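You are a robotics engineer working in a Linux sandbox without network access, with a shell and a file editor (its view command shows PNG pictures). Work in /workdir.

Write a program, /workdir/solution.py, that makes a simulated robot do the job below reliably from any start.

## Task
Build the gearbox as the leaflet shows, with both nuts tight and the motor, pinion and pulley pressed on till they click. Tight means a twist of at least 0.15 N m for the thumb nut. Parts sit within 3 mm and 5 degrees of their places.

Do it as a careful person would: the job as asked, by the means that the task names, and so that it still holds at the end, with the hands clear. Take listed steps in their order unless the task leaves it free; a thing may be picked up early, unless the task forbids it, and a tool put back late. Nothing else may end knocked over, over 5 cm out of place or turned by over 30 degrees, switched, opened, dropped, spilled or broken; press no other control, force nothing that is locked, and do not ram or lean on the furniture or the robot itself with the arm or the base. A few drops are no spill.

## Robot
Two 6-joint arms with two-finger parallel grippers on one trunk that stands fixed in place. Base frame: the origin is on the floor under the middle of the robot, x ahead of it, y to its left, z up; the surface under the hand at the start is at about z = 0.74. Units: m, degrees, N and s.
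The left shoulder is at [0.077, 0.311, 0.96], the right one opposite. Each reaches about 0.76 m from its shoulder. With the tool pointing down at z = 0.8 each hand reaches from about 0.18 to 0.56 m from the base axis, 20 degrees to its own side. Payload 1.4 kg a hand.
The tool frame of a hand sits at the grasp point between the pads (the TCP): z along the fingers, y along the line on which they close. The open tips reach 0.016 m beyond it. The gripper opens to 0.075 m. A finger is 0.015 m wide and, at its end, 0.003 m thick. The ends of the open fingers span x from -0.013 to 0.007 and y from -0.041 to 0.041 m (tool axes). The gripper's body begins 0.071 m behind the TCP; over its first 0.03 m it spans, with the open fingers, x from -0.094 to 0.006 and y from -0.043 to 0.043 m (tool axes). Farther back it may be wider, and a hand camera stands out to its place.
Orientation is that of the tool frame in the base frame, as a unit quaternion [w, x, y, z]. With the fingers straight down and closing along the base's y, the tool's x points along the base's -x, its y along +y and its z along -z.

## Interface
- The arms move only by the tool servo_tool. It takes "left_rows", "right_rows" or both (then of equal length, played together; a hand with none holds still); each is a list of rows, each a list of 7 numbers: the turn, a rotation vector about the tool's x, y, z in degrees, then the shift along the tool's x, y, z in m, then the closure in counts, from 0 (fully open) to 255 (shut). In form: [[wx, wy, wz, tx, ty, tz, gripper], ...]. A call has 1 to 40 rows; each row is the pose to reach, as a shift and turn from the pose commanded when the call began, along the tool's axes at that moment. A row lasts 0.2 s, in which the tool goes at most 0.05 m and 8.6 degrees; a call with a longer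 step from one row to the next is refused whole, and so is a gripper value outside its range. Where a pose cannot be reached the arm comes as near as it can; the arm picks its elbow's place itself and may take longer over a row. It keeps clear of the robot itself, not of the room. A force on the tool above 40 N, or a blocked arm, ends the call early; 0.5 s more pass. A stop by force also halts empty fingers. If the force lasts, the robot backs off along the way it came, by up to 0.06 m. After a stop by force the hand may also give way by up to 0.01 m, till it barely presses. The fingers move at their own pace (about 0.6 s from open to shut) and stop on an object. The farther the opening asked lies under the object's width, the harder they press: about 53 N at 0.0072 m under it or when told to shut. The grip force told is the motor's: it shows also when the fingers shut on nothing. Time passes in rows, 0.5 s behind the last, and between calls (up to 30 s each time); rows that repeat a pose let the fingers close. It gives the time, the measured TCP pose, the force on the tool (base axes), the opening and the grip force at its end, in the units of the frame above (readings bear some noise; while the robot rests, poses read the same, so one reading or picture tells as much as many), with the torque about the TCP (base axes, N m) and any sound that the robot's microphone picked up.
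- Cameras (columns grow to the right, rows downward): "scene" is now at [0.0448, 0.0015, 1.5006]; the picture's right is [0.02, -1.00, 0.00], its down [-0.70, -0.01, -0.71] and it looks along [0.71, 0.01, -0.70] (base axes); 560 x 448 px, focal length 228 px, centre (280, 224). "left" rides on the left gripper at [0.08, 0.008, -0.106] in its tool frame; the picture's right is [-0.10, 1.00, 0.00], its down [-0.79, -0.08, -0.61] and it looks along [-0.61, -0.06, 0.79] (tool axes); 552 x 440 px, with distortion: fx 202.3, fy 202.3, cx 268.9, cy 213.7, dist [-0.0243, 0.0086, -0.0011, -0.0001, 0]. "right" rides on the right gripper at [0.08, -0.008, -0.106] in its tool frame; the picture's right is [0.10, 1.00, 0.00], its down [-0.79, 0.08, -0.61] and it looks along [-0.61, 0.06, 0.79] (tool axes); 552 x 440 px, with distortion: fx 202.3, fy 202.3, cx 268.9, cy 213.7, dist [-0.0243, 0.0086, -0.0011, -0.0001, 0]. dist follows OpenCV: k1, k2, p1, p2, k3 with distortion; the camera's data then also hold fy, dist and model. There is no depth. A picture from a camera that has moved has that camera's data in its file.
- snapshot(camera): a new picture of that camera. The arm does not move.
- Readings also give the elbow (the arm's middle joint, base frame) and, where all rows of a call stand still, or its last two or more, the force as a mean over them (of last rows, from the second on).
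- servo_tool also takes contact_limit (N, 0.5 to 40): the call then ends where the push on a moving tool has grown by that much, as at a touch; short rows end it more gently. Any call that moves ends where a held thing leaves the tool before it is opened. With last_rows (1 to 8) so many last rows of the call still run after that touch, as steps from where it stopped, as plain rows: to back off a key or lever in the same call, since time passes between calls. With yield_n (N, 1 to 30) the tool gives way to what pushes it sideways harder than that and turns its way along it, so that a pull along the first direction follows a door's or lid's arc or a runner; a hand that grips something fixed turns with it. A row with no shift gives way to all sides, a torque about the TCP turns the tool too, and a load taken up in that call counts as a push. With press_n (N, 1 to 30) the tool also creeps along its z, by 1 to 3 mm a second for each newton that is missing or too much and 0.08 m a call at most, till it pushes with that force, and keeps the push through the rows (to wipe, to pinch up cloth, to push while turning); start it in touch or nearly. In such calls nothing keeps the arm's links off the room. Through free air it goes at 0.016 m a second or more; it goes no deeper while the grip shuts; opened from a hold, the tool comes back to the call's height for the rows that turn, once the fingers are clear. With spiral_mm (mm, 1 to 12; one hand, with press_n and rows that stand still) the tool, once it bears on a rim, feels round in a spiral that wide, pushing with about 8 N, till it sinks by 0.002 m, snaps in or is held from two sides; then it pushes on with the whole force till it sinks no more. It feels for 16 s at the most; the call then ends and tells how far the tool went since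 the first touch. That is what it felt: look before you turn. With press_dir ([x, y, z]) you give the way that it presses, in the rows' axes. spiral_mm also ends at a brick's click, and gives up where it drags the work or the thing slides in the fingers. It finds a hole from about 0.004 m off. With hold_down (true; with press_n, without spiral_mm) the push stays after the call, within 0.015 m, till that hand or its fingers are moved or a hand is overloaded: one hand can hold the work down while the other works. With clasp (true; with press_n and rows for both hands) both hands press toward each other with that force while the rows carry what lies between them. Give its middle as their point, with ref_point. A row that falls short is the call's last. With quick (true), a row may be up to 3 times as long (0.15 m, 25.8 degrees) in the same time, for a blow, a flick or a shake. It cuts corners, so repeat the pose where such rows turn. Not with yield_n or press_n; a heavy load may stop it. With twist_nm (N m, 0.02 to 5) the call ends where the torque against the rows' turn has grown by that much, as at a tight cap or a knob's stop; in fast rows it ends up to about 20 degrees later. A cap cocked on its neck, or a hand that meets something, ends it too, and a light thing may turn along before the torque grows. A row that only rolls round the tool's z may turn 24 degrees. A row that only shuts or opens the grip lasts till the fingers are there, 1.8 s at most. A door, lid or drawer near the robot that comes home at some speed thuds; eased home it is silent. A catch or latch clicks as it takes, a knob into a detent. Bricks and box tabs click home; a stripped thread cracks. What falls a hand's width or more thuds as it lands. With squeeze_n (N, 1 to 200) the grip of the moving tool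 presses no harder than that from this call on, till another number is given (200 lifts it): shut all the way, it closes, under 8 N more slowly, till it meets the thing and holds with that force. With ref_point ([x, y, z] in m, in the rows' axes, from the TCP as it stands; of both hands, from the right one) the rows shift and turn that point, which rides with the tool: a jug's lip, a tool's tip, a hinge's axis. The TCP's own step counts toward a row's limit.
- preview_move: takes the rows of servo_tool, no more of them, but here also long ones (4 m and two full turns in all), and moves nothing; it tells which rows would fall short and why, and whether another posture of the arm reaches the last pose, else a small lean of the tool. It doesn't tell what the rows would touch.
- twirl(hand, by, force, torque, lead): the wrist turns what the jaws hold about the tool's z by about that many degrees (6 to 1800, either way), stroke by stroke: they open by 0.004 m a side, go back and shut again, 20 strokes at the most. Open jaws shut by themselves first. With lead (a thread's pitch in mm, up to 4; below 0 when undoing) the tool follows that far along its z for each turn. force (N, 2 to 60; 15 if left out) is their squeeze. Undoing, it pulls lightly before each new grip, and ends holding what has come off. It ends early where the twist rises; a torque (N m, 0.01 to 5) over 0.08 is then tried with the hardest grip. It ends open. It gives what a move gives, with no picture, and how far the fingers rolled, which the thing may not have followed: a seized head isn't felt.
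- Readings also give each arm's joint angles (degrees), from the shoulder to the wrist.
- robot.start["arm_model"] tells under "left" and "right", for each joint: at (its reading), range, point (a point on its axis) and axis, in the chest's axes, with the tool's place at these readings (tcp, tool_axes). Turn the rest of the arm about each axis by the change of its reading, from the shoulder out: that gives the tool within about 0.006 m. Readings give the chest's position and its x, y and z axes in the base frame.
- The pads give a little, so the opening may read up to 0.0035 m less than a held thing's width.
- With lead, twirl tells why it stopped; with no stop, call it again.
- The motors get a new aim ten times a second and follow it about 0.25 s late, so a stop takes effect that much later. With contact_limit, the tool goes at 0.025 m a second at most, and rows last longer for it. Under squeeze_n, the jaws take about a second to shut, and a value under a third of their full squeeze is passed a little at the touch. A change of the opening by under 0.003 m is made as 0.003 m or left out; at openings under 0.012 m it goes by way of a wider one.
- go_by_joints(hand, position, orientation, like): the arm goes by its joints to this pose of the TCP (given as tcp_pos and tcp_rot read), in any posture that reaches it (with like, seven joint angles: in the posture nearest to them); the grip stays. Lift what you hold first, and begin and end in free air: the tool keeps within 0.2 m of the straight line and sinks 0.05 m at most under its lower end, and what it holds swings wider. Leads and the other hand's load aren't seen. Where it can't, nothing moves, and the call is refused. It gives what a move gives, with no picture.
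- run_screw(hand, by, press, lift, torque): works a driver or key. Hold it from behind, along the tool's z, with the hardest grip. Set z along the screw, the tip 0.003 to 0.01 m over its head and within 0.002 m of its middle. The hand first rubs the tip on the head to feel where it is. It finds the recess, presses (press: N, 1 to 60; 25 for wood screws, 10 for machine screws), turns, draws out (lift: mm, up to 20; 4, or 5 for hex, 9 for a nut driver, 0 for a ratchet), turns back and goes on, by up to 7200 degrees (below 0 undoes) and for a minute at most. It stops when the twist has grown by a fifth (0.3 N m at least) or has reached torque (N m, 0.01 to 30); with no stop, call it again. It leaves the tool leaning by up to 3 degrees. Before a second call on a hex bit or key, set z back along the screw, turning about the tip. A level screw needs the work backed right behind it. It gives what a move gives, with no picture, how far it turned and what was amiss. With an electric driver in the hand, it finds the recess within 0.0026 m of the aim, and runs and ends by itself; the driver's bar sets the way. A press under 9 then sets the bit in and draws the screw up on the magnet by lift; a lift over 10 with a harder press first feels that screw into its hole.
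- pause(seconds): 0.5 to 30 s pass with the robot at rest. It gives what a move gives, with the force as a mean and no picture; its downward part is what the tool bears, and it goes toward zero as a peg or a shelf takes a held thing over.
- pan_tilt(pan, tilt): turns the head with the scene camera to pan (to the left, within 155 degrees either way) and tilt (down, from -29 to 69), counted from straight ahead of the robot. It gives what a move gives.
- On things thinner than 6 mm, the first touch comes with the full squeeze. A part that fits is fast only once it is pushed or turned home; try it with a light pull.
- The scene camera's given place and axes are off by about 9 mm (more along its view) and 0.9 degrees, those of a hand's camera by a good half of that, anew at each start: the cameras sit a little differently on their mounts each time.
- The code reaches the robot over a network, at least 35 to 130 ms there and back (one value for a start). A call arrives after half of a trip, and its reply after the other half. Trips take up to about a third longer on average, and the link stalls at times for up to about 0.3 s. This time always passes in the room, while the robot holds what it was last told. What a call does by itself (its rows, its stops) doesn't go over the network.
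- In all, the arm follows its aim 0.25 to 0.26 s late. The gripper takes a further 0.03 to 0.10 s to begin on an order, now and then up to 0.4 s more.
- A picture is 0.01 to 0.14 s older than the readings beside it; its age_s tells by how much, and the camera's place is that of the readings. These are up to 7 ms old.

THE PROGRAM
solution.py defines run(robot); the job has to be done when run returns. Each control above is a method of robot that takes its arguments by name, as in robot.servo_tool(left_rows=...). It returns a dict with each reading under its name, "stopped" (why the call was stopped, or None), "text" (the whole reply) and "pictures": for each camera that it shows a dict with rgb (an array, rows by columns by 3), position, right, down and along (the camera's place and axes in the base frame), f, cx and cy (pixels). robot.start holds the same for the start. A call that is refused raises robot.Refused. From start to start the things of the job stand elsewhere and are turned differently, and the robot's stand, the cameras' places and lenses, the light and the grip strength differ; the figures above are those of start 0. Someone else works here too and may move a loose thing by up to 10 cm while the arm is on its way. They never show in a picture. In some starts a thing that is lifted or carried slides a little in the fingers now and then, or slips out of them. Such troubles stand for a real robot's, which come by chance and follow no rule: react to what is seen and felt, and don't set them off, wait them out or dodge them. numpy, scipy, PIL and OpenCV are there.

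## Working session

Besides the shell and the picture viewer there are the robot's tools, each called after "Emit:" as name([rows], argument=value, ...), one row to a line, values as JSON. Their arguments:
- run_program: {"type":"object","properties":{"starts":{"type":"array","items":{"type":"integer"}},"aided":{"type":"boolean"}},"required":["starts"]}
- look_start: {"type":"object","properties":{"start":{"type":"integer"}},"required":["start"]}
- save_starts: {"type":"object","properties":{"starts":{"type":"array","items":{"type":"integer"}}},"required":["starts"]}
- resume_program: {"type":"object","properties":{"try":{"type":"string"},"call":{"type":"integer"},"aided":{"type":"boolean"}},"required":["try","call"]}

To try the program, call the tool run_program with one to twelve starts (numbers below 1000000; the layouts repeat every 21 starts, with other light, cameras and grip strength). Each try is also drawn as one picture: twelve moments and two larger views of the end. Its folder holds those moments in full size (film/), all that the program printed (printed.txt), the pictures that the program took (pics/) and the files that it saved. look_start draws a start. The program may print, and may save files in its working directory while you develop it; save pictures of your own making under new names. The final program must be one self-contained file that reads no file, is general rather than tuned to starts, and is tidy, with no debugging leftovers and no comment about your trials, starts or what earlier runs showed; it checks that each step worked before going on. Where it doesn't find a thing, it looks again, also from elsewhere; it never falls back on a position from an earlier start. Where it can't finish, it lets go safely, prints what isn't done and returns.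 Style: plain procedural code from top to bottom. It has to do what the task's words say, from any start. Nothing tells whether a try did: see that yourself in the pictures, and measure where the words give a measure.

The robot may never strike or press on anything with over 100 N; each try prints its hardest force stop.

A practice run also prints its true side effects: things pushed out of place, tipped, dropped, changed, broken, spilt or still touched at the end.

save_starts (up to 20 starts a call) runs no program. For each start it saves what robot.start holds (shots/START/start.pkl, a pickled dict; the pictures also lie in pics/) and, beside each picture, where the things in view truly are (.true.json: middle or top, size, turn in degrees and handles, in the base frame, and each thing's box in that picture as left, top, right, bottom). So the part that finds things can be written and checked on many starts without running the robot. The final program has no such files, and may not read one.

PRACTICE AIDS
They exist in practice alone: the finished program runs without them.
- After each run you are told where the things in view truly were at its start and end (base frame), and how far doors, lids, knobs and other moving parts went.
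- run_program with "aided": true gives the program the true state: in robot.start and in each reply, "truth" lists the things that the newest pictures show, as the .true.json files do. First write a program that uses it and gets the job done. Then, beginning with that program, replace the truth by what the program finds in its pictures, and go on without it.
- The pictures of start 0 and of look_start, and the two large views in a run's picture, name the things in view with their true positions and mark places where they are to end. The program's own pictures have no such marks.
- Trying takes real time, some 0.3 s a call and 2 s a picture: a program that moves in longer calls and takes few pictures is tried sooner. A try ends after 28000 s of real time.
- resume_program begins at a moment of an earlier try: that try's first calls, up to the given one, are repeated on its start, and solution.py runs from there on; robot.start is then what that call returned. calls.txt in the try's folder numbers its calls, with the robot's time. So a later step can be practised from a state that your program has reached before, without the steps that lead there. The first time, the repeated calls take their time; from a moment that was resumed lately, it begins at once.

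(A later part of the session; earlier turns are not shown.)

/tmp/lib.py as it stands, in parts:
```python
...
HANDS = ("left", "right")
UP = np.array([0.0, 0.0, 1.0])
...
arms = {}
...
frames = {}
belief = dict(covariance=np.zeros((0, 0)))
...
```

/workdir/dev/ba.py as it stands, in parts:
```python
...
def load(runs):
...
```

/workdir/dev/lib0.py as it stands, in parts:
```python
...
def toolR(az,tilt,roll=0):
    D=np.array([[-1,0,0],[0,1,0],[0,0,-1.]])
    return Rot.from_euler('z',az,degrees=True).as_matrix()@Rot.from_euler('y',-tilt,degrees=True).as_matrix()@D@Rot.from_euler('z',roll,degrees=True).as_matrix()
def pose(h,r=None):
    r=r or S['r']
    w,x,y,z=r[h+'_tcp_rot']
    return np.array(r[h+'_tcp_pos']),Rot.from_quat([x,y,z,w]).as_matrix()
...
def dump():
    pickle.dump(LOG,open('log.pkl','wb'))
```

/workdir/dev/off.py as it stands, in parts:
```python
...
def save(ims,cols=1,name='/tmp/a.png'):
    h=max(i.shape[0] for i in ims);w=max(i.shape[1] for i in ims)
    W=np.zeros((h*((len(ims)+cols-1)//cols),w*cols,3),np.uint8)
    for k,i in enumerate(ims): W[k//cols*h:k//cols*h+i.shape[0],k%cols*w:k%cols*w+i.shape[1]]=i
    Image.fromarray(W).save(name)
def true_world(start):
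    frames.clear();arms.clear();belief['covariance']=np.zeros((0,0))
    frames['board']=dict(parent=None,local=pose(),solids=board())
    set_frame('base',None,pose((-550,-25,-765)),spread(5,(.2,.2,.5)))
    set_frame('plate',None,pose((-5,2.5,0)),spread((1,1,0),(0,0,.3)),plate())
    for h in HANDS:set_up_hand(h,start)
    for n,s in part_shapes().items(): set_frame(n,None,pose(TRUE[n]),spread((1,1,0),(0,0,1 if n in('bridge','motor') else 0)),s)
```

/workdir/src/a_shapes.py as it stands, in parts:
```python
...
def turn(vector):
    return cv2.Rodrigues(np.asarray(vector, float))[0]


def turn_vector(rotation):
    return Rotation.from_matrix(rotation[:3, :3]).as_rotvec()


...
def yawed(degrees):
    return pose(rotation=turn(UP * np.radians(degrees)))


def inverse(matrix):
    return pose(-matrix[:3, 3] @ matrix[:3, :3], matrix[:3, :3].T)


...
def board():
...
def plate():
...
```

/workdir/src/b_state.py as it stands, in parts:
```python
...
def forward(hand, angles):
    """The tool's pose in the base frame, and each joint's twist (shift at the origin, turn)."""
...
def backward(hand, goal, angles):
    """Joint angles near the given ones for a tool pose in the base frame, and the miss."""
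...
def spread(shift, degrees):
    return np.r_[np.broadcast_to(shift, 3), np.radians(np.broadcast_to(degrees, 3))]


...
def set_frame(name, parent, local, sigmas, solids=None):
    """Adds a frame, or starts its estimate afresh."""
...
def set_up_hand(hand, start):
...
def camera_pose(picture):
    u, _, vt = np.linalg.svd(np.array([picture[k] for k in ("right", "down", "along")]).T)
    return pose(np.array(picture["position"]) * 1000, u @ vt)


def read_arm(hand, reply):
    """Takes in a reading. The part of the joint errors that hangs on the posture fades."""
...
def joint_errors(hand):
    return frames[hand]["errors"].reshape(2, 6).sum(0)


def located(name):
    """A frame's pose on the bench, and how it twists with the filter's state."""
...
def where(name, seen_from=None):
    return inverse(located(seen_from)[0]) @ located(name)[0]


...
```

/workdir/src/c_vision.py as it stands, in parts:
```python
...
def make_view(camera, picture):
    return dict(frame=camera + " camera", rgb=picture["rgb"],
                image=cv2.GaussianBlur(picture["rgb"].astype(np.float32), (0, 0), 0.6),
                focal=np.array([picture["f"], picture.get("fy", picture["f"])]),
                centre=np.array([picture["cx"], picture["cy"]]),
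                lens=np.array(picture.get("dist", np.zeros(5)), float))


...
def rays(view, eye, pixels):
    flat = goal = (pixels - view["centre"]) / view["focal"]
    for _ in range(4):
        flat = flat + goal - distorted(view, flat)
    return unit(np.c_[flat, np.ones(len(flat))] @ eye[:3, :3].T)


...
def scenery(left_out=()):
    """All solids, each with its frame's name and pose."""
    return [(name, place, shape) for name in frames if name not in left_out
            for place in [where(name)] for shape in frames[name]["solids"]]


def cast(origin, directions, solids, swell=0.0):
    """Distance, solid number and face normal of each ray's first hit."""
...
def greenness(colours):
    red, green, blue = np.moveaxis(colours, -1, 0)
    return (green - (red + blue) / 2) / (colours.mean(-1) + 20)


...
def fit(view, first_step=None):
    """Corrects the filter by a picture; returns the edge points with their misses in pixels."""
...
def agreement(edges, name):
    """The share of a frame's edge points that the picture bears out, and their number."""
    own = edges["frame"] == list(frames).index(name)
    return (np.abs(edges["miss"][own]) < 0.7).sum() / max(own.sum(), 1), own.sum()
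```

View /tmp/a.png

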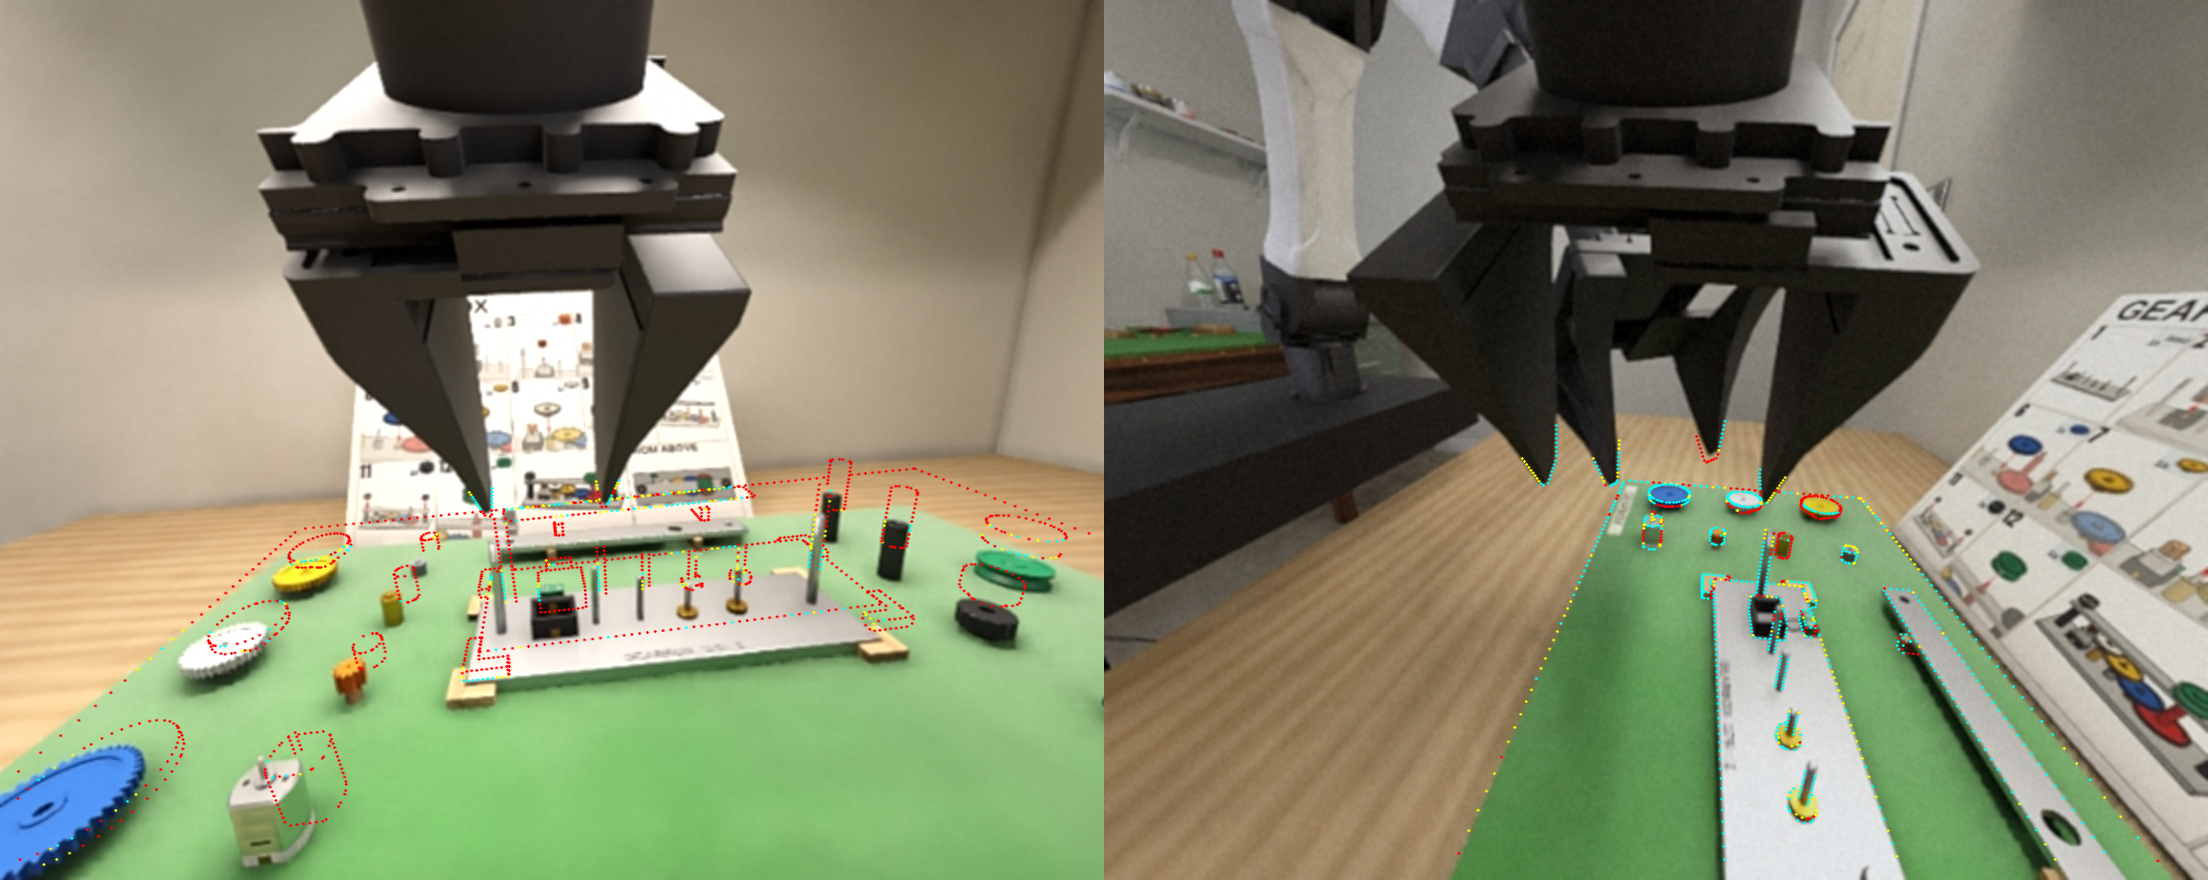

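```bash
cd /workdir/src && cat >> c_vision.py <<'E'


def coarse_step(view):
    """The change of state that lays the board over the green of the picture."""
    eye, twists = located(view["frame"])
    green = np.clip((greenness(view["image"][::4, ::4]) - 0.12) / 0.06, -1, 1)
    pixels = np.argwhere(np.ones_like(green))[:, ::-1] * 4.0
    solids = scenery()
    hit = cast(eye[:3, 3], rays(view, eye, pixels), solids)[1]
    worth = {"board": 1, "hand": 0, "finger": 0, "lens": 0}
    expected = np.array([worth.get(shape["stuff"], -1) for _, _, shape in solids] + [-1])[hit]
    match = cv2.matchTemplate(green, expected.reshape(green.shape)[10:-10, 10:-10].astype(np.float32),
                              cv2.TM_CCORR)
    shift = (np.array(cv2.minMaxLoc(match)[3]) - 10) * 4.0
    spot = pixels[expected > 0].mean(0)
    seen, wanted = rays(view, eye, np.array([spot + shift, spot]))
    gain = belief["covariance"] @ twists.T
    return gain[:, 3:] @ np.linalg.solve(twists[3:] @ gain[:, 3:], np.cross(seen, wanted))
E
cd ../dev && cat > u2.py <<'E'
from off import *
import off
ims=[];KEEP=[]
for run in ['006_start1','006_start2','006_start3']:
  L=pickle.load(open(f'/workdir/runs/{run}/log.pkl','rb'))
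  true_world(L[0][2]);seen=set()
  for h in HANDS:
    for s in(-1,1): frames[h,s]['solids'][0]['stuff']='hand'
  for n,k,r,c in L[1:]:
    if n=='snapshot':
        h=k['camera'];v=make_view(h,r['pictures'][h]);T0=where(h);t=time.time()
        E=fit(v,None if h in seen else coarse_step(v));T=where(h);seen.add(h)
        print(h,'%.2fs'%(time.time()-t),len(E['miss']),'inl %.2f'%np.mean(np.abs(E['miss'])<.7),'jump',T[:3,3]-T0[:3,3],np.degrees(turn_vector(T@inverse(T0))),'mount',frames[h+' camera']['local'][:3,3]) if run[-1]=='2' else 0
        KEEP.append((run,h,v,{a:(where(a+' camera'),arms[a]['gap'],frames[a+' camera']['local']) for a in HANDS}))
    elif 'left_tcp_pos' in r:
        for h in HANDS:read_arm(h,r)
  print(np.mean(np.abs(E['miss'])<.7))
pickle.dump(KEEP,open('/tmp/keep.pkl','wb'))
ims=[]
for i,c in((14+6,(225,190,265,265)),(14+6,(315,190,355,265)),(14+8,(235,150,315,250)),(14+12,(215,150,295,250)),(14+12,(285,150,345,250))):
    im=KEEP[i][2]['rgb'][::-1,::-1][c[1]:c[3],c[0]:c[2]].astype(np.float32)
    im=np.clip((im/255)**.55*255,0,255).astype(np.uint8)
    ims.append(cv2.resize(im,None,fx=5.5,fy=5.5,interpolation=cv2.INTER_CUBIC))
h=max(i.shape[0] for i in ims)
Image.fromarray(np.hstack([np.pad(i,((0,h-i.shape[0]),(0,4),(0,0))) for i in ims])).save('/tmp/a.png')
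E
python3 u2.py
```

```text
0.7389671361502348
left 0.31s 1277 inl 0.70 jump [  0.06 -15.33  14.23] [-0.88 -4.9  -0.44] mount [  81.96    7.33 -105.73]
left 0.16s 1277 inl 0.72 jump [-0.15  0.05 -0.22] [ 0.04  0.07 -0.04] mount [  81.88    7.32 -105.72]
left 0.16s 1275 inl 0.70 jump [ 0.22 -0.38  0.47] [-0.12 -0.23 -0.02] mount [  81.87    7.59 -105.83]
right 0.32s 1261 inl 0.70 jump [  8.33 -10.24  -2.87] [-2.25  1.06 -0.06] mount [  77.37   -8.73 -106.73]
right 0.16s 1137 inl 0.71 jump [0.03 0.01 0.17] [ 0.01 -0.02 -0.02] mount [  77.37   -8.71 -106.75]
right 0.14s 1212 inl 0.72 jump [-0.04 -0.05  0.06] [-0.    0.02 -0.01] mount [  77.36   -8.68 -106.72]
right 0.23s 912 inl 0.77 jump [ 0.98  2.17 -0.25] [-0.57 -0.29 -0.12] mount [  78.78  -11.09 -107.87]
left 0.16s 1276 inl 0.70 jump [0.35 0.28 0.44] [-0.   -0.07  0.06] mount [  83.06    7.19 -106.1 ]
right 0.11s 841 inl 0.78 jump [-0.13 -0.04  0.28] [-0.07 -0.02 -0.02] mount [  78.73  -11.32 -107.85]
left 0.16s 1277 inl 0.70 jump [-0.14 -0.04 -0.12] [ 0.01  0.03 -0.02] mount [  83.06    7.14 -106.12]
right 0.13s 916 inl 0.78 jump [-0.04 -0.07  0.27] [ 0.02 -0.03 -0.02] mount [  78.61  -11.38 -107.75]
left 0.27s 1174 inl 0.70 jump [-5.48  4.92  1.14] [-0.59 -0.14  0.24] mount [  79.27    1.15 -103.51]
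right 0.11s 923 inl 0.79 jump [-0.08 -0.04  0.11] [ 0.01 -0.01 -0.  ] mount [  78.54  -11.53 -107.77]
left 0.21s 1069 inl 0.77 jump [-1.72  1.   -1.58] [-0.22  0.23  0.08] mount [  78.16    1.17 -102.98]
0.7680074836295603
0.7936210131332082
```

View /tmp/a.png

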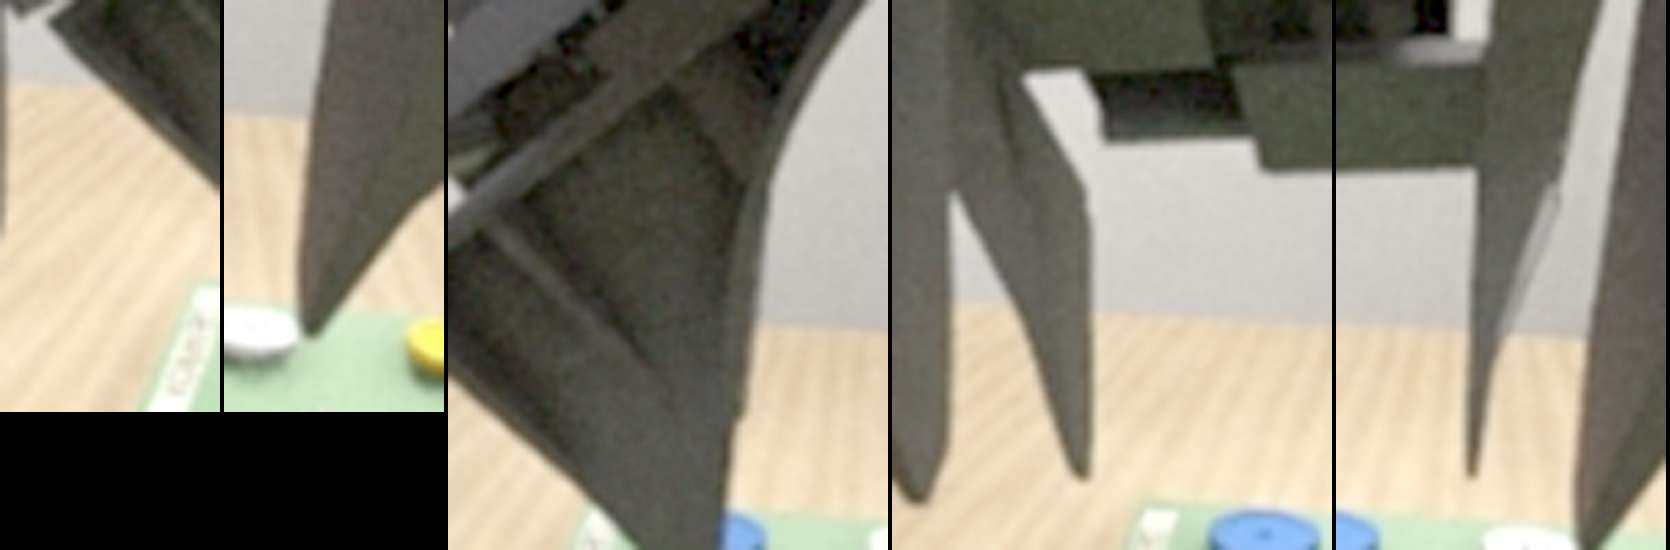

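```bash
cd /workdir/src && cat > d_motion.py <<'E'


# ---------------------------------------------------------------- moving

job = {}
DRAG = np.radians([0.3, 0.8, 0.7, 0.5, 0.35, 0.25])


def call(name, **arguments):
    reply = getattr(job["robot"], name)(**arguments)
    for hand in HANDS:
        read_arm(hand, reply)
    job["reply"] = reply
    return reply


def take_view(camera):
    return make_view(camera, job["robot"].snapshot(camera=camera)["pictures"][camera])


def tool_at(place, heading, tilt, lean=0):
    """A tool pose: fingers down, tilted towards the heading and leant round it."""
    rotation = Rotation.from_euler("ZXY", (heading, lean, 180 - tilt), degrees=True)
    return pose(place, rotation.as_matrix())


def lifted(place, height):
    return pose(UP * height) @ place


def angles_for(hand, goal, near=None):
    """The joint readings at which the tool truly stands at a bench pose, and the miss."""
    near = arms[hand]["angles"] if near is None else near
    errors = joint_errors(hand)
    angles, miss = backward(hand, where(None, "base") @ goal, near + errors)
    return angles - errors, miss


def jump(hand, goal):
    """Goes by the joints to a pose in the base frame; the aim is known exactly after it."""
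    arm = arms[hand]
    angles = backward(hand, goal, arm["angles"])[0]
    call("go_by_joints", hand=hand, position=(goal[:3, 3] / 1000).tolist(),
         orientation=np.roll(Rotation.from_matrix(goal[:3, :3]).as_quat(), 1).tolist(),
         like=np.degrees(np.insert(angles, 2, 0)).tolist())
    arm["aim"] = angles


def between(start, end, share):
    rotation = turn(share * turn_vector(end @ inverse(start))) @ start[:3, :3]
    return pose(start[:3, 3] + share * (end[:3, 3] - start[:3, 3]), rotation)


def row_count(start, end, step, degrees):
    return max(np.linalg.norm(end[:3, 3] - start[:3, 3]) / step,
               np.degrees(np.linalg.norm(turn_vector(end @ inverse(start)))) / degrees)


def play(hand, aims, **options):
    """Sends joint aims as rows. Returns whether they all ran."""
    arm = arms[hand]
    poses = [forward(hand, arm["aim"])[0]]
    for aim in aims:
        start, end = poses[-1], forward(hand, aim)[0]
        count = int(row_count(start, end, 48, 8.3)) + 1
        poses += [between(start, end, (i + 1) / count) for i in range(count)]
    closure = float(np.clip(255 * (1 - arm["opening"] / 75), 0, 255))
    for first in range(0, len(poses) - 1, 40):
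        steps = [inverse(poses[first]) @ place for place in poses[first + 1:first + 41]]
        rows = [[*np.degrees(turn_vector(s)).tolist(), *(s[:3, 3] / 1000).tolist(), closure]
                for s in steps]
        reply = call("servo_tool", **{hand + "_rows": rows}, **options)
        if reply["stopped"] or "out of reach" in reply["text"]:
            arm["aim"] = arm["angles"]
            return False
    arm["aim"] = aims[-1]
    return True


def led(hand, path, gain=6):
    """Aims that lead a joint path by the friction's dead band, in each joint's direction."""
    arm, aims = arms[hand], []
    lead = arm["aim"] - arm["angles"]
    for before, angles in zip([arm["angles"]] + path, path):
        lead = np.clip(lead + gain * (angles - before), *arm["drag"])
        aims.append(angles + lead)
    return aims


def learn_drag(hand, before, planned):
    """Joints that have just moved show where their dead band ends."""
    arm = arms[hand]
    lead, moved = arm["aim"] - arm["angles"], arm["angles"] - before
    for side, sign in enumerate((-1, 1)):
        edge = arm["drag"][side]
        slid = (sign * moved > np.radians(0.15)) & (np.abs(planned - edge) < 0.1 * DRAG)
        edge += 0.7 * (lead - edge) * (slid | (sign * (lead - edge) > 0))


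def joint_path(hand, waypoints, step):
    """Joint readings along straight stretches through bench poses, easing in and out."""
    poses = [where(hand)] + list(waypoints)
    ends = np.cumsum([0] + [row_count(a, b, step, step / 4.5) + 1e-6 for a, b in zip(poses, poses[1:])])
    count = int(ends[-1] + min(3, 2 * np.sqrt(ends[-1]))) + 1
    speeds = np.minimum(np.minimum(np.arange(1, count + 1), np.arange(count, 0, -1) ** 1.5 / 2), 3)
    path = [arms[hand]["angles"]]
    for mark in np.cumsum(speeds) / speeds.sum() * ends[-1]:
        i = min(np.searchsorted(ends, mark), len(ends) - 1)
        goal = between(poses[i - 1], poses[i], (mark - ends[i - 1]) / (ends[i] - ends[i - 1]))
        path.append(angles_for(hand, goal, path[-1])[0])
    return path[1:]


def move(hand, *waypoints, step=30):
    """Moves through free air."""
    arm = arms[hand]
    path = joint_path(hand, waypoints, step)
    aims = led(hand, path)
    before = ([arm["angles"]] + path)[max(0, len(path) - 4)]
    done = play(hand, aims)
    if done:
        learn_drag(hand, before, aims[-1] - path[-1])
    return done


def set_opening(hand, opening):
    arms[hand]["opening"] = opening
    play(hand, [arms[hand]["aim"]] * 2)
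E
cat > e_search.py <<'E'


# ---------------------------------------------------------------- finding things

class Failure(Exception):
    """A step that did not work out."""


def find_board(start):
    """Places the robot on the bench by the green board in the head camera's picture."""
    for pan, tilt in ((0, 50), (30, 50), (-30, 50), (0, 65), (0, 30)):
        call("pan_tilt", pan=pan, tilt=tilt)
        picture = job["robot"].snapshot(camera="scene")["pictures"]["scene"]
        view, eye = make_view("scene", picture), camera_pose(picture)
        set_frame("scene camera", "base", eye, spread(6, 0.6))
        green = cv2.morphologyEx((greenness(view["image"]) > 0.12).astype(np.uint8),
                                 cv2.MORPH_OPEN, np.ones((3, 3), np.uint8))
        count, labels, stats, _ = cv2.connectedComponentsWithStats(green)
        for label in sorted(range(1, count), key=lambda i: -stats[i, cv2.CC_STAT_AREA])[:4]:
            sight = rays(view, eye, np.argwhere(labels == label)[:, ::-1] * 1.0)
            spots = eye[:3, 3] + sight * ((765 - eye[2, 3]) / np.minimum(sight[:, 2:], -0.05))
            middle, sides, angle = cv2.minAreaRect(spots[:, :2].astype(np.float32))
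            if abs(max(sides) - 600) > 70 or abs(min(sides) - 290) > 50:
                continue
            heading = (angle + (90 if sides[0] > sides[1] else 0) + 90) % 180 - 90
            bench = pose((*middle, 765)) @ yawed(heading)
            set_frame("base", None, inverse(bench), spread((15, 15, 6), (0.2, 0.2, 1.5)))
            if agreement(fit(view), "board")[0] > 0.4:
                return
    raise Failure("the board is not to be seen")


def set_up(robot):
    job.update(robot=robot)
    frames["board"] = dict(parent=None, local=pose(), solids=board())
    set_frame("base", None, pose(), spread(0, 0))
    set_frame("plate", None, pose((-5, 2.5, 0)), spread((1, 1, 0), (0, 0, 0.4)), plate())
    for hand in HANDS:
        set_up_hand(hand, robot.start)
        arms[hand].update(opening=75, drag=np.array([-DRAG, DRAG]))
    for hand, side in zip(HANDS, (1, -1)):
        jump(hand, tool_at((330, side * 400, 1000), 0, 25))
    find_board(robot.start)
E
cat > ../dev/hooks.py <<'E'


# ---- development logging
import pickle as _pk, time as _tm, traceback as _tb
np.set_printoptions(precision=2,suppress=True,linewidth=220)
_LOG=[];_TXT=open('dev.txt','w',buffering=1)
def note(*a): print('[%d %.0f]'%(len(_LOG),job.get('reply',{}).get('clock',0)),*a,file=_TXT)
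class _Spy:
    def __init__(s,robot): s.r=robot;s.start=robot.start;s.Refused=robot.Refused;s.f=open('log.pkl','wb');s.add('start',{},robot.start)
    def add(s,n,k,r):
        r=dict(r)
        if n!='start' and 'pictures' in r: r['pictures']={c:{a:b for a,b in p.items() if a!='rgb'} for c,p in r['pictures'].items()}
        _LOG.append(n);_pk.dump((n,k,r,{h:arms[h].get('aim') for h in arms}),s.f);s.f.flush()
        if 'truth' in r: job['truth']=r['truth']
    def __getattr__(s,n):
        def f(**k):
            r=getattr(s.r,n)(**k);s.add(n,k,r)
            if r.get('stopped') or 'reach' in r.get('text',''): note('STOP',r.get('stopped'),[l for l in r['text'].split('\n') if 'reach' in l])
            return r
        return f
E
cat > ../dev/x1.py <<'E'
def look0(h,first=False):
    v=take_view(h);T0=where(h)
    E=fit(v,coarse_step(v) if first else None);T=where(h)
    note('look',h,'inl %.2f'%np.mean(np.abs(E['miss'])<.7),'jump',T[:3,3]-T0[:3,3])
def run(robot):
    robot=_Spy(robot);set_up(robot)
    for h in HANDS:
        for s in(-1,1): frames[h,s]['solids'][0]['stuff']='hand'
    note('base',inverse(where('base'))[:3,3])
    for h,s in zip(HANDS,(1,-1)):
        move(h,tool_at((-110,s*200,130),0,35));look0(h,True)
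        move(h,tool_at((-40,s*170,110),-s*50,35));look0(h)
        move(h,tool_at((-20,s*200,90),-s*10,30));look0(h)
    if abs(robot.start['left_tcp_pos'][0])>9: return
    # fingers seen from the side
    for h,o,s in(('left','right',1),('right','left',-1)):
        move(o,tool_at((-130,-s*200,130),0,35))
        move(h,tool_at((-70,s*120,90),0,35),tool_at((-70,s*30,45),0,35));look0(h)
        move(o,tool_at((-130,-s*100,110),s*65,40));look0(o)
        for az,g in((0,30),(-35,30),(-65,50),(-100,30)):
            arms[h]['opening']=g
            move(h,tool_at((-70,s*(30 if az>-60 else 50),45),s*az,35));look0(h);look0(o)
        move(h,tool_at((-70,s*120,90),0,35),tool_at((-130,s*200,130),0,35))
        move(o,tool_at((-130,-s*200,130),0,35))
    rng=np.random.default_rng(0)
    for k in range(12):
        h,s=(('left',1),('right',-1))[k//6]
        if k==6: move('left',tool_at((-130,200,130),0,35))
        goal=tool_at((rng.uniform(-10,10),s*rng.uniform(-20,90),95),-s*rng.uniform(10,60),33)
        move(h,lifted(goal,25));look0(h);move(h,goal,step=10)
        arm=arms[h];out=[]
        for it in range(7):
            e=goal[:3,3]-where(h)[:3,3];out.append(np.round(e,1).tolist())
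            if it==6: break
            q=angles_for(h,goal)[0];before=arm['angles']
            if k%3==0:
                aims=led(h,[q]);play(h,aims);learn_drag(h,before,aims[-1]-q)
            elif k%3==1:
                A=forward(h,arm['aim'])[0];A[:3,3]+=1.3*e
                play(h,[backward(h,A,arm['aim'])[0]])
            else:
                aims=led(h,[q]);play(h,[before+arm['drag'].mean(0)]+aims*2);learn_drag(h,before,aims[-1]-q)
            if k in(0,1,6) : look0(h)
        note('FINE',k%3,out,np.degrees(arm['drag']).round(2).tolist())
E
cat > ../dev/build.sh <<'E'
#!/bin/sh
# build.sh [experiment]
cd /workdir
if [ -n "$1" ]; then cat src/[a-z]_*.py dev/hooks.py dev/$1.py > solution.py; else cat src/[a-z]_*.py > solution.py; fi
python3 -m py_compile solution.py && wc -l solution.py
E
chmod +x ../dev/build.sh; ../dev/build.sh x1; cd ../dev; python3 - <<'E'
from off import *
st=pickle.load(open('/workdir/shots/1/start.pkl','rb'))
print(tool_at((0,0,0),-30,35)[:3,:3]);
from lib0 import toolR
print(toolR(-30,35))
class R:
    start=st
    def go_by_joints(s,**k): return st
    def pan_tilt(s,**k): return st
    def snapshot(s,**k): return st
for i in (1,2,3,5,6,7,8,9,10,11,12):
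    st=R.start=pickle.load(open(f'/workdir/shots/{i}/start.pkl','rb'))
    frames.clear();arms.clear();belief['covariance']=np.zeros((0,0))
    try: set_up(R());T=inverse(where('base'));print(i,T[:3,3],np.degrees(turn_vector(T)))
    except Failure as e: print(i,e)
E
```

```text
815 solution.py
[[-0.71  0.5   0.5 ]
 [ 0.41  0.87 -0.29]
 [-0.57 -0.   -0.82]]
[[-0.7094  0.5     0.4967]
 [ 0.4096  0.866  -0.2868]
 [-0.5736  0.     -0.8192]]
1 [549.5964  29.6936 764.1712] [ 0.0174 -0.0423 -0.0904]
2 [553.7878  24.0772 766.3118] [ 0.0168 -0.0085 -0.1253]
3 [548.9227  26.7712 758.4144] [ 0.0255  0.1583 -0.464 ]
5 [553.6716  24.0781 760.0177] [ 0.0362  0.053  -0.1885]
6 [548.1302  25.6127 767.8161] [-0.0031  0.0937 -0.4768]
7 [562.4659  34.8879 755.2019] [-0.0862  0.1792  1.3322]
8 [547.7209  31.2452 763.1825] [ 0.0378  0.1206 -0.3764]
9 [550.4227  33.8599 756.903 ] [-0.0001  0.1762  0.0784]
10 [555.9025  29.5824 759.915 ] [ 0.0157  0.0266 -0.0736]
11 [546.9054  25.4428 768.3952] [-0.069  -0.0408 -0.0165]
12 [554.7811  26.7039 765.2853] [-0.0254 -0.0025 -0.0301]
```

Emit:
run_program(starts=[0,1,4,5,6,7])

```text
start 0: the program ran to its end; ended at 196 s after 181 calls; force stops 0; side effects: none; picture: runs/007_start0/film.png
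truly, at the start (base frame, m): white double gear middle [0.547, 0.27, 0.772], turned -90.0 degrees; yellow double gear middle [0.629, 0.27, 0.772], turned -90.0 degrees; blue double gear middle [0.465, 0.27, 0.772], turned -90.0 degrees; red output gear middle [0.465, -0.22, 0.79], turned -90.0 degrees; long spacer middle [0.575, 0.19, 0.774], turned -90.0 degrees; pillar sleeve middle [0.575, -0.145, 0.785], turned -90.0 degrees; pillar sleeve middle [0.635, -0.145, 0.785], turned -90.0 degrees; bridge bar middle [0.65, 0.027, 0.777], turned -90.0 degrees; gearbox motor middle [0.455, 0.19, 0.782], turned -90.0 degrees; pinion gear middle [0.515, 0.19, 0.778], turned -90.0 degrees; thumb nut middle [0.455, -0.145, 0.772], turned -90.0 degrees; thumb nut middle [0.515, -0.145, 0.772], turned -90.0 degrees; output pulley middle [0.56, -0.22, 0.771], turned -90.0 degrees; gearbox plate middle [0.545, 0.028, 0.797], turned -90.0 degrees; gearbox board middle [0.55, 0.025, 0.759], turned -90.0 degrees
truly, at the end (base frame, m): white double gear middle [0.547, 0.27, 0.772], turned -90.0 degrees; yellow double gear middle [0.629, 0.27, 0.772], turned -90.0 degrees; blue double gear middle [0.465, 0.27, 0.772], turned -90.0 degrees; red output gear middle [0.465, -0.22, 0.79], turned -90.0 degrees; long spacer middle [0.575, 0.19, 0.774], turned -90.0 degrees; short spacer middle [0.635, 0.19, 0.77], turned -90.0 degrees; pillar sleeve middle [0.575, -0.145, 0.785], turned -90.0 degrees; pillar sleeve middle [0.635, -0.145, 0.785], turned -90.0 degrees; bridge bar middle [0.65, 0.027, 0.777], turned -90.0 degrees; gearbox motor middle [0.455, 0.19, 0.782], turned -90.0 degrees; pinion gear middle [0.515, 0.19, 0.778], turned -90.0 degrees; thumb nut middle [0.455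, -0.145, 0.772], turned -90.0 degrees; thumb nut middle [0.515, -0.145, 0.772], turned -90.0 degrees; output pulley middle [0.56, -0.22, 0.771], turned -90.0 degrees; gearbox plate middle [0.545, 0.028, 0.797], turned -90.0 degrees; gearbox board middle [0.55, 0.025, 0.759], turned -90.0 degrees

start 1: the program ran to its end; ended at 210 s after 181 calls; force stops 0; side effects: none; picture: runs/007_start1/film.png
truly, at the start (base frame, m): white double gear middle [0.547, 0.27, 0.772], turned -90.0 degrees; yellow double gear middle [0.629, 0.27, 0.772], turned -90.0 degrees; blue double gear middle [0.465, 0.27, 0.772], turned -90.0 degrees; red output gear middle [0.465, -0.22, 0.79], turned -90.0 degrees; long spacer middle [0.575, 0.19, 0.774], turned -90.0 degrees; short spacer middle [0.635, 0.19, 0.77], turned -90.0 degrees; pillar sleeve middle [0.575, -0.145, 0.785], turned -90.0 degrees; pillar sleeve middle [0.635, -0.145, 0.785], turned -90.0 degrees; bridge bar middle [0.65, 0.027, 0.777], turned -90.0 degrees; gearbox motor middle [0.455, 0.19, 0.782], turned -90.0 degrees; pinion gear middle [0.515, 0.19, 0.778], turned -90.0 degrees; thumb nut middle [0.455, -0.145, 0.772], turned -90.0 degrees; thumb nut middle [0.515, -0.145, 0.772], turned -90.0 degrees; output pulley middle [0.56, -0.22, 0.771], turned -90.0 degrees
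truly, at the end (base frame, m): white double gear middle [0.547, 0.27, 0.772], turned -90.0 degrees; yellow double gear middle [0.629, 0.27, 0.772], turned -90.0 degrees; blue double gear middle [0.465, 0.27, 0.772], turned -90.0 degrees; red output gear middle [0.465, -0.22, 0.79], turned -90.0 degrees; long spacer middle [0.575, 0.19, 0.774], turned -90.0 degrees; short spacer middle [0.635, 0.19, 0.77], turned -90.0 degrees; pillar sleeve middle [0.575, -0.145, 0.785], turned -90.0 degrees; pillar sleeve middle [0.635, -0.145, 0.785], turned -90.0 degrees; bridge bar middle [0.65, 0.027, 0.777], turned -90.0 degrees; gearbox motor middle [0.455, 0.19, 0.782], turned -90.0 degrees; pinion gear middle [0.515, 0.19, 0.778], turned -90.0 degrees; thumb nut middle [0.455, -0.145, 0.772], turned -90.0 degrees; thumb nut middle [0.515, -0.145, 0.772], turned -90.0 degrees; output pulley middle [0.56, -0.22, 0.771], turned -90.0 degrees; gearbox plate middle [0.545, 0.028, 0.797], turned -90.0 degrees; gearbox board middle [0.55, 0.025, 0.759], turned -90.0 degrees

start 4: the program ran to its end; ended at 201 s after 181 calls; force stops 0; side effects: none; picture: runs/007_start4/film.png
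truly, at the start (base frame, m): white double gear middle [0.547, 0.27, 0.772], turned -90.0 degrees; yellow double gear middle [0.629, 0.27, 0.772], turned -90.0 degrees; blue double gear middle [0.465, 0.27, 0.772], turned -90.0 degrees; red output gear middle [0.465, -0.22, 0.79], turned -90.0 degrees; long spacer middle [0.575, 0.19, 0.774], turned -90.0 degrees; pillar sleeve middle [0.575, -0.145, 0.785], turned -90.0 degrees; pillar sleeve middle [0.635, -0.145, 0.785], turned -90.0 degrees; bridge bar middle [0.65, 0.028, 0.777], turned -90.0 degrees; gearbox motor middle [0.455, 0.19, 0.782], turned -90.0 degrees; pinion gear middle [0.515, 0.19, 0.778], turned -90.0 degrees; thumb nut middle [0.455, -0.145, 0.772], turned -90.0 degrees; thumb nut middle [0.515, -0.145, 0.772], turned -90.0 degrees; output pulley middle [0.56, -0.22, 0.771], turned -90.0 degrees; gearbox plate middle [0.545, 0.028, 0.797], turned -90.0 degrees; gearbox board middle [0.55, 0.025, 0.759], turned -90.0 degrees
truly, at the end (base frame, m): white double gear middle [0.547, 0.27, 0.772], turned -90.0 degrees; yellow double gear middle [0.629, 0.27, 0.772], turned -90.0 degrees; blue double gear middle [0.465, 0.27, 0.772], turned -90.0 degrees; red output gear middle [0.465, -0.22, 0.79], turned -90.0 degrees; long spacer middle [0.575, 0.19, 0.774], turned -90.0 degrees; short spacer middle [0.635, 0.19, 0.77], turned -90.0 degrees; pillar sleeve middle [0.575, -0.145, 0.785], turned -90.0 degrees; pillar sleeve middle [0.635, -0.145, 0.785], turned -90.0 degrees; bridge bar middle [0.65, 0.028, 0.777], turned -90.0 degrees; gearbox motor middle [0.455, 0.19, 0.782], turned -90.0 degrees; pinion gear middle [0.515, 0.19, 0.778], turned -90.0 degrees; thumb nut middle [0.455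, -0.145, 0.772], turned -90.0 degrees; thumb nut middle [0.515, -0.145, 0.772], turned -90.0 degrees; output pulley middle [0.56, -0.22, 0.771], turned -90.0 degrees; gearbox plate middle [0.545, 0.028, 0.797], turned -90.0 degrees; gearbox board middle [0.55, 0.025, 0.759], turned -90.0 degrees

start 5: the program ran to its end; ended at 208 s after 181 calls; force stops 0; side effects: none; picture: runs/007_start5/film.png
truly, at the start (base frame, m): white double gear middle [0.547, 0.27, 0.772], turned -90.0 degrees; yellow double gear middle [0.629, 0.27, 0.772], turned -90.0 degrees; blue double gear middle [0.465, 0.27, 0.772], turned -90.0 degrees; red output gear middle [0.465, -0.22, 0.79], turned -90.0 degrees; long spacer middle [0.575, 0.19, 0.774], turned -90.0 degrees; short spacer middle [0.635, 0.19, 0.77], turned -90.0 degrees; pillar sleeve middle [0.575, -0.145, 0.785], turned -90.0 degrees; pillar sleeve middle [0.635, -0.145, 0.785], turned -90.0 degrees; bridge bar middle [0.65, 0.027, 0.777], turned -90.0 degrees; gearbox motor middle [0.455, 0.19, 0.782], turned -90.0 degrees; pinion gear middle [0.515, 0.19, 0.778], turned -90.0 degrees; thumb nut middle [0.455, -0.145, 0.772], turned -90.0 degrees; thumb nut middle [0.515, -0.145, 0.772], turned -90.0 degrees; output pulley middle [0.56, -0.22, 0.771], turned -90.0 degrees
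truly, at the end (base frame, m): white double gear middle [0.547, 0.27, 0.772], turned -90.0 degrees; yellow double gear middle [0.629, 0.27, 0.772], turned -90.0 degrees; blue double gear middle [0.465, 0.27, 0.772], turned -90.0 degrees; red output gear middle [0.465, -0.22, 0.79], turned -90.0 degrees; long spacer middle [0.575, 0.19, 0.774], turned -90.0 degrees; short spacer middle [0.635, 0.19, 0.77], turned -90.0 degrees; pillar sleeve middle [0.575, -0.145, 0.785], turned -90.0 degrees; pillar sleeve middle [0.635, -0.145, 0.785], turned -90.0 degrees; bridge bar middle [0.65, 0.027, 0.777], turned -90.0 degrees; gearbox motor middle [0.455, 0.19, 0.782], turned -90.0 degrees; pinion gear middle [0.515, 0.19, 0.778], turned -90.0 degrees; thumb nut middle [0.455, -0.145, 0.772], turned -90.0 degrees; thumb nut middle [0.515, -0.145, 0.772], turned -90.0 degrees; output pulley middle [0.56, -0.22, 0.771], turned -90.0 degrees; gearbox plate middle [0.545, 0.028, 0.797], turned -90.0 degrees; gearbox board middle [0.55, 0.025, 0.759], turned -90.0 degrees

start 6: the program ran to its end; ended at 203 s after 181 calls; force stops 0; side effects: none; picture: runs/007_start6/film.png
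truly, at the start (base frame, m): white double gear middle [0.547, 0.27, 0.772], turned -90.0 degrees; yellow double gear middle [0.629, 0.27, 0.772], turned -90.0 degrees; blue double gear middle [0.465, 0.27, 0.772], turned -90.0 degrees; red output gear middle [0.465, -0.22, 0.79], turned -90.0 degrees; long spacer middle [0.575, 0.19, 0.774], turned -90.0 degrees; short spacer middle [0.635, 0.19, 0.77], turned -90.0 degrees; pillar sleeve middle [0.575, -0.145, 0.785], turned -90.0 degrees; pillar sleeve middle [0.635, -0.145, 0.785], turned -90.0 degrees; bridge bar middle [0.65, 0.027, 0.777], turned -90.0 degrees; gearbox motor middle [0.455, 0.19, 0.782], turned -90.0 degrees; pinion gear middle [0.515, 0.19, 0.778], turned -90.0 degrees; thumb nut middle [0.455, -0.145, 0.772], turned -90.0 degrees; thumb nut middle [0.515, -0.145, 0.772], turned -90.0 degrees; output pulley middle [0.56, -0.22, 0.771], turned -90.0 degrees
truly, at the end (base frame, m): white double gear middle [0.547, 0.27, 0.772], turned -90.0 degrees; yellow double gear middle [0.629, 0.27, 0.772], turned -90.0 degrees; blue double gear middle [0.465, 0.27, 0.772], turned -90.0 degrees; red output gear middle [0.465, -0.22, 0.79], turned -90.0 degrees; long spacer middle [0.575, 0.19, 0.774], turned -90.0 degrees; short spacer middle [0.635, 0.19, 0.77], turned -90.0 degrees; pillar sleeve middle [0.575, -0.145, 0.785], turned -90.0 degrees; pillar sleeve middle [0.635, -0.145, 0.785], turned -90.0 degrees; bridge bar middle [0.65, 0.027, 0.777], turned -90.0 degrees; gearbox motor middle [0.455, 0.19, 0.782], turned -90.0 degrees; pinion gear middle [0.515, 0.19, 0.778], turned -90.0 degrees; thumb nut middle [0.455, -0.145, 0.772], turned -90.0 degrees; thumb nut middle [0.515, -0.145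, 0.772], turned -90.0 degrees; output pulley middle [0.56, -0.22, 0.771], turned -90.0 degrees; gearbox plate middle [0.545, 0.028, 0.797], turned -90.0 degrees; gearbox board middle [0.55, 0.025, 0.759], turned -90.0 degrees

start 7: the program ran to its end; ended at 191 s after 181 calls; force stops 0; side effects: none; picture: runs/007_start7/film.png
truly, at the start (base frame, m): white double gear middle [0.547, 0.27, 0.772], turned -90.0 degrees; yellow double gear middle [0.629, 0.27, 0.772], turned -90.0 degrees; blue double gear middle [0.465, 0.27, 0.772], turned -90.0 degrees; red output gear middle [0.465, -0.22, 0.79], turned -90.0 degrees; long spacer middle [0.575, 0.19, 0.774], turned -90.0 degrees; short spacer middle [0.635, 0.19, 0.77], turned -90.0 degrees; pillar sleeve middle [0.575, -0.145, 0.785], turned -90.0 degrees; pillar sleeve middle [0.635, -0.145, 0.785], turned -90.0 degrees; bridge bar middle [0.65, 0.028, 0.777], turned -90.0 degrees; gearbox motor middle [0.455, 0.19, 0.782], turned -90.0 degrees; pinion gear middle [0.515, 0.19, 0.778], turned -90.0 degrees; thumb nut middle [0.455, -0.145, 0.772], turned -90.0 degrees; thumb nut middle [0.515, -0.145, 0.772], turned -90.0 degrees; output pulley middle [0.56, -0.22, 0.771], turned -90.0 degrees
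truly, at the end (base frame, m): white double gear middle [0.547, 0.27, 0.772], turned -90.0 degrees; yellow double gear middle [0.629, 0.27, 0.772], turned -90.0 degrees; blue double gear middle [0.465, 0.27, 0.772], turned -90.0 degrees; red output gear middle [0.465, -0.22, 0.79], turned -90.0 degrees; long spacer middle [0.575, 0.19, 0.774], turned -90.0 degrees; short spacer middle [0.635, 0.19, 0.77], turned -90.0 degrees; pillar sleeve middle [0.575, -0.145, 0.785], turned -90.0 degrees; pillar sleeve middle [0.635, -0.145, 0.785], turned -90.0 degrees; bridge bar middle [0.65, 0.028, 0.777], turned -90.0 degrees; gearbox motor middle [0.455, 0.19, 0.782], turned -90.0 degrees; pinion gear middle [0.515, 0.19, 0.778], turned -90.0 degrees; thumb nut middle [0.455, -0.145, 0.772], turned -90.0 degrees; thumb nut middle [0.515, -0.145, 0.772], turned -90.0 degrees; output pulley middle [0.56, -0.22, 0.771], turned -90.0 degrees; gearbox plate middle [0.545, 0.028, 0.797], turned -90.0 degrees; gearbox board middle [0.55, 0.025, 0.759], turned -90.0 degrees
```

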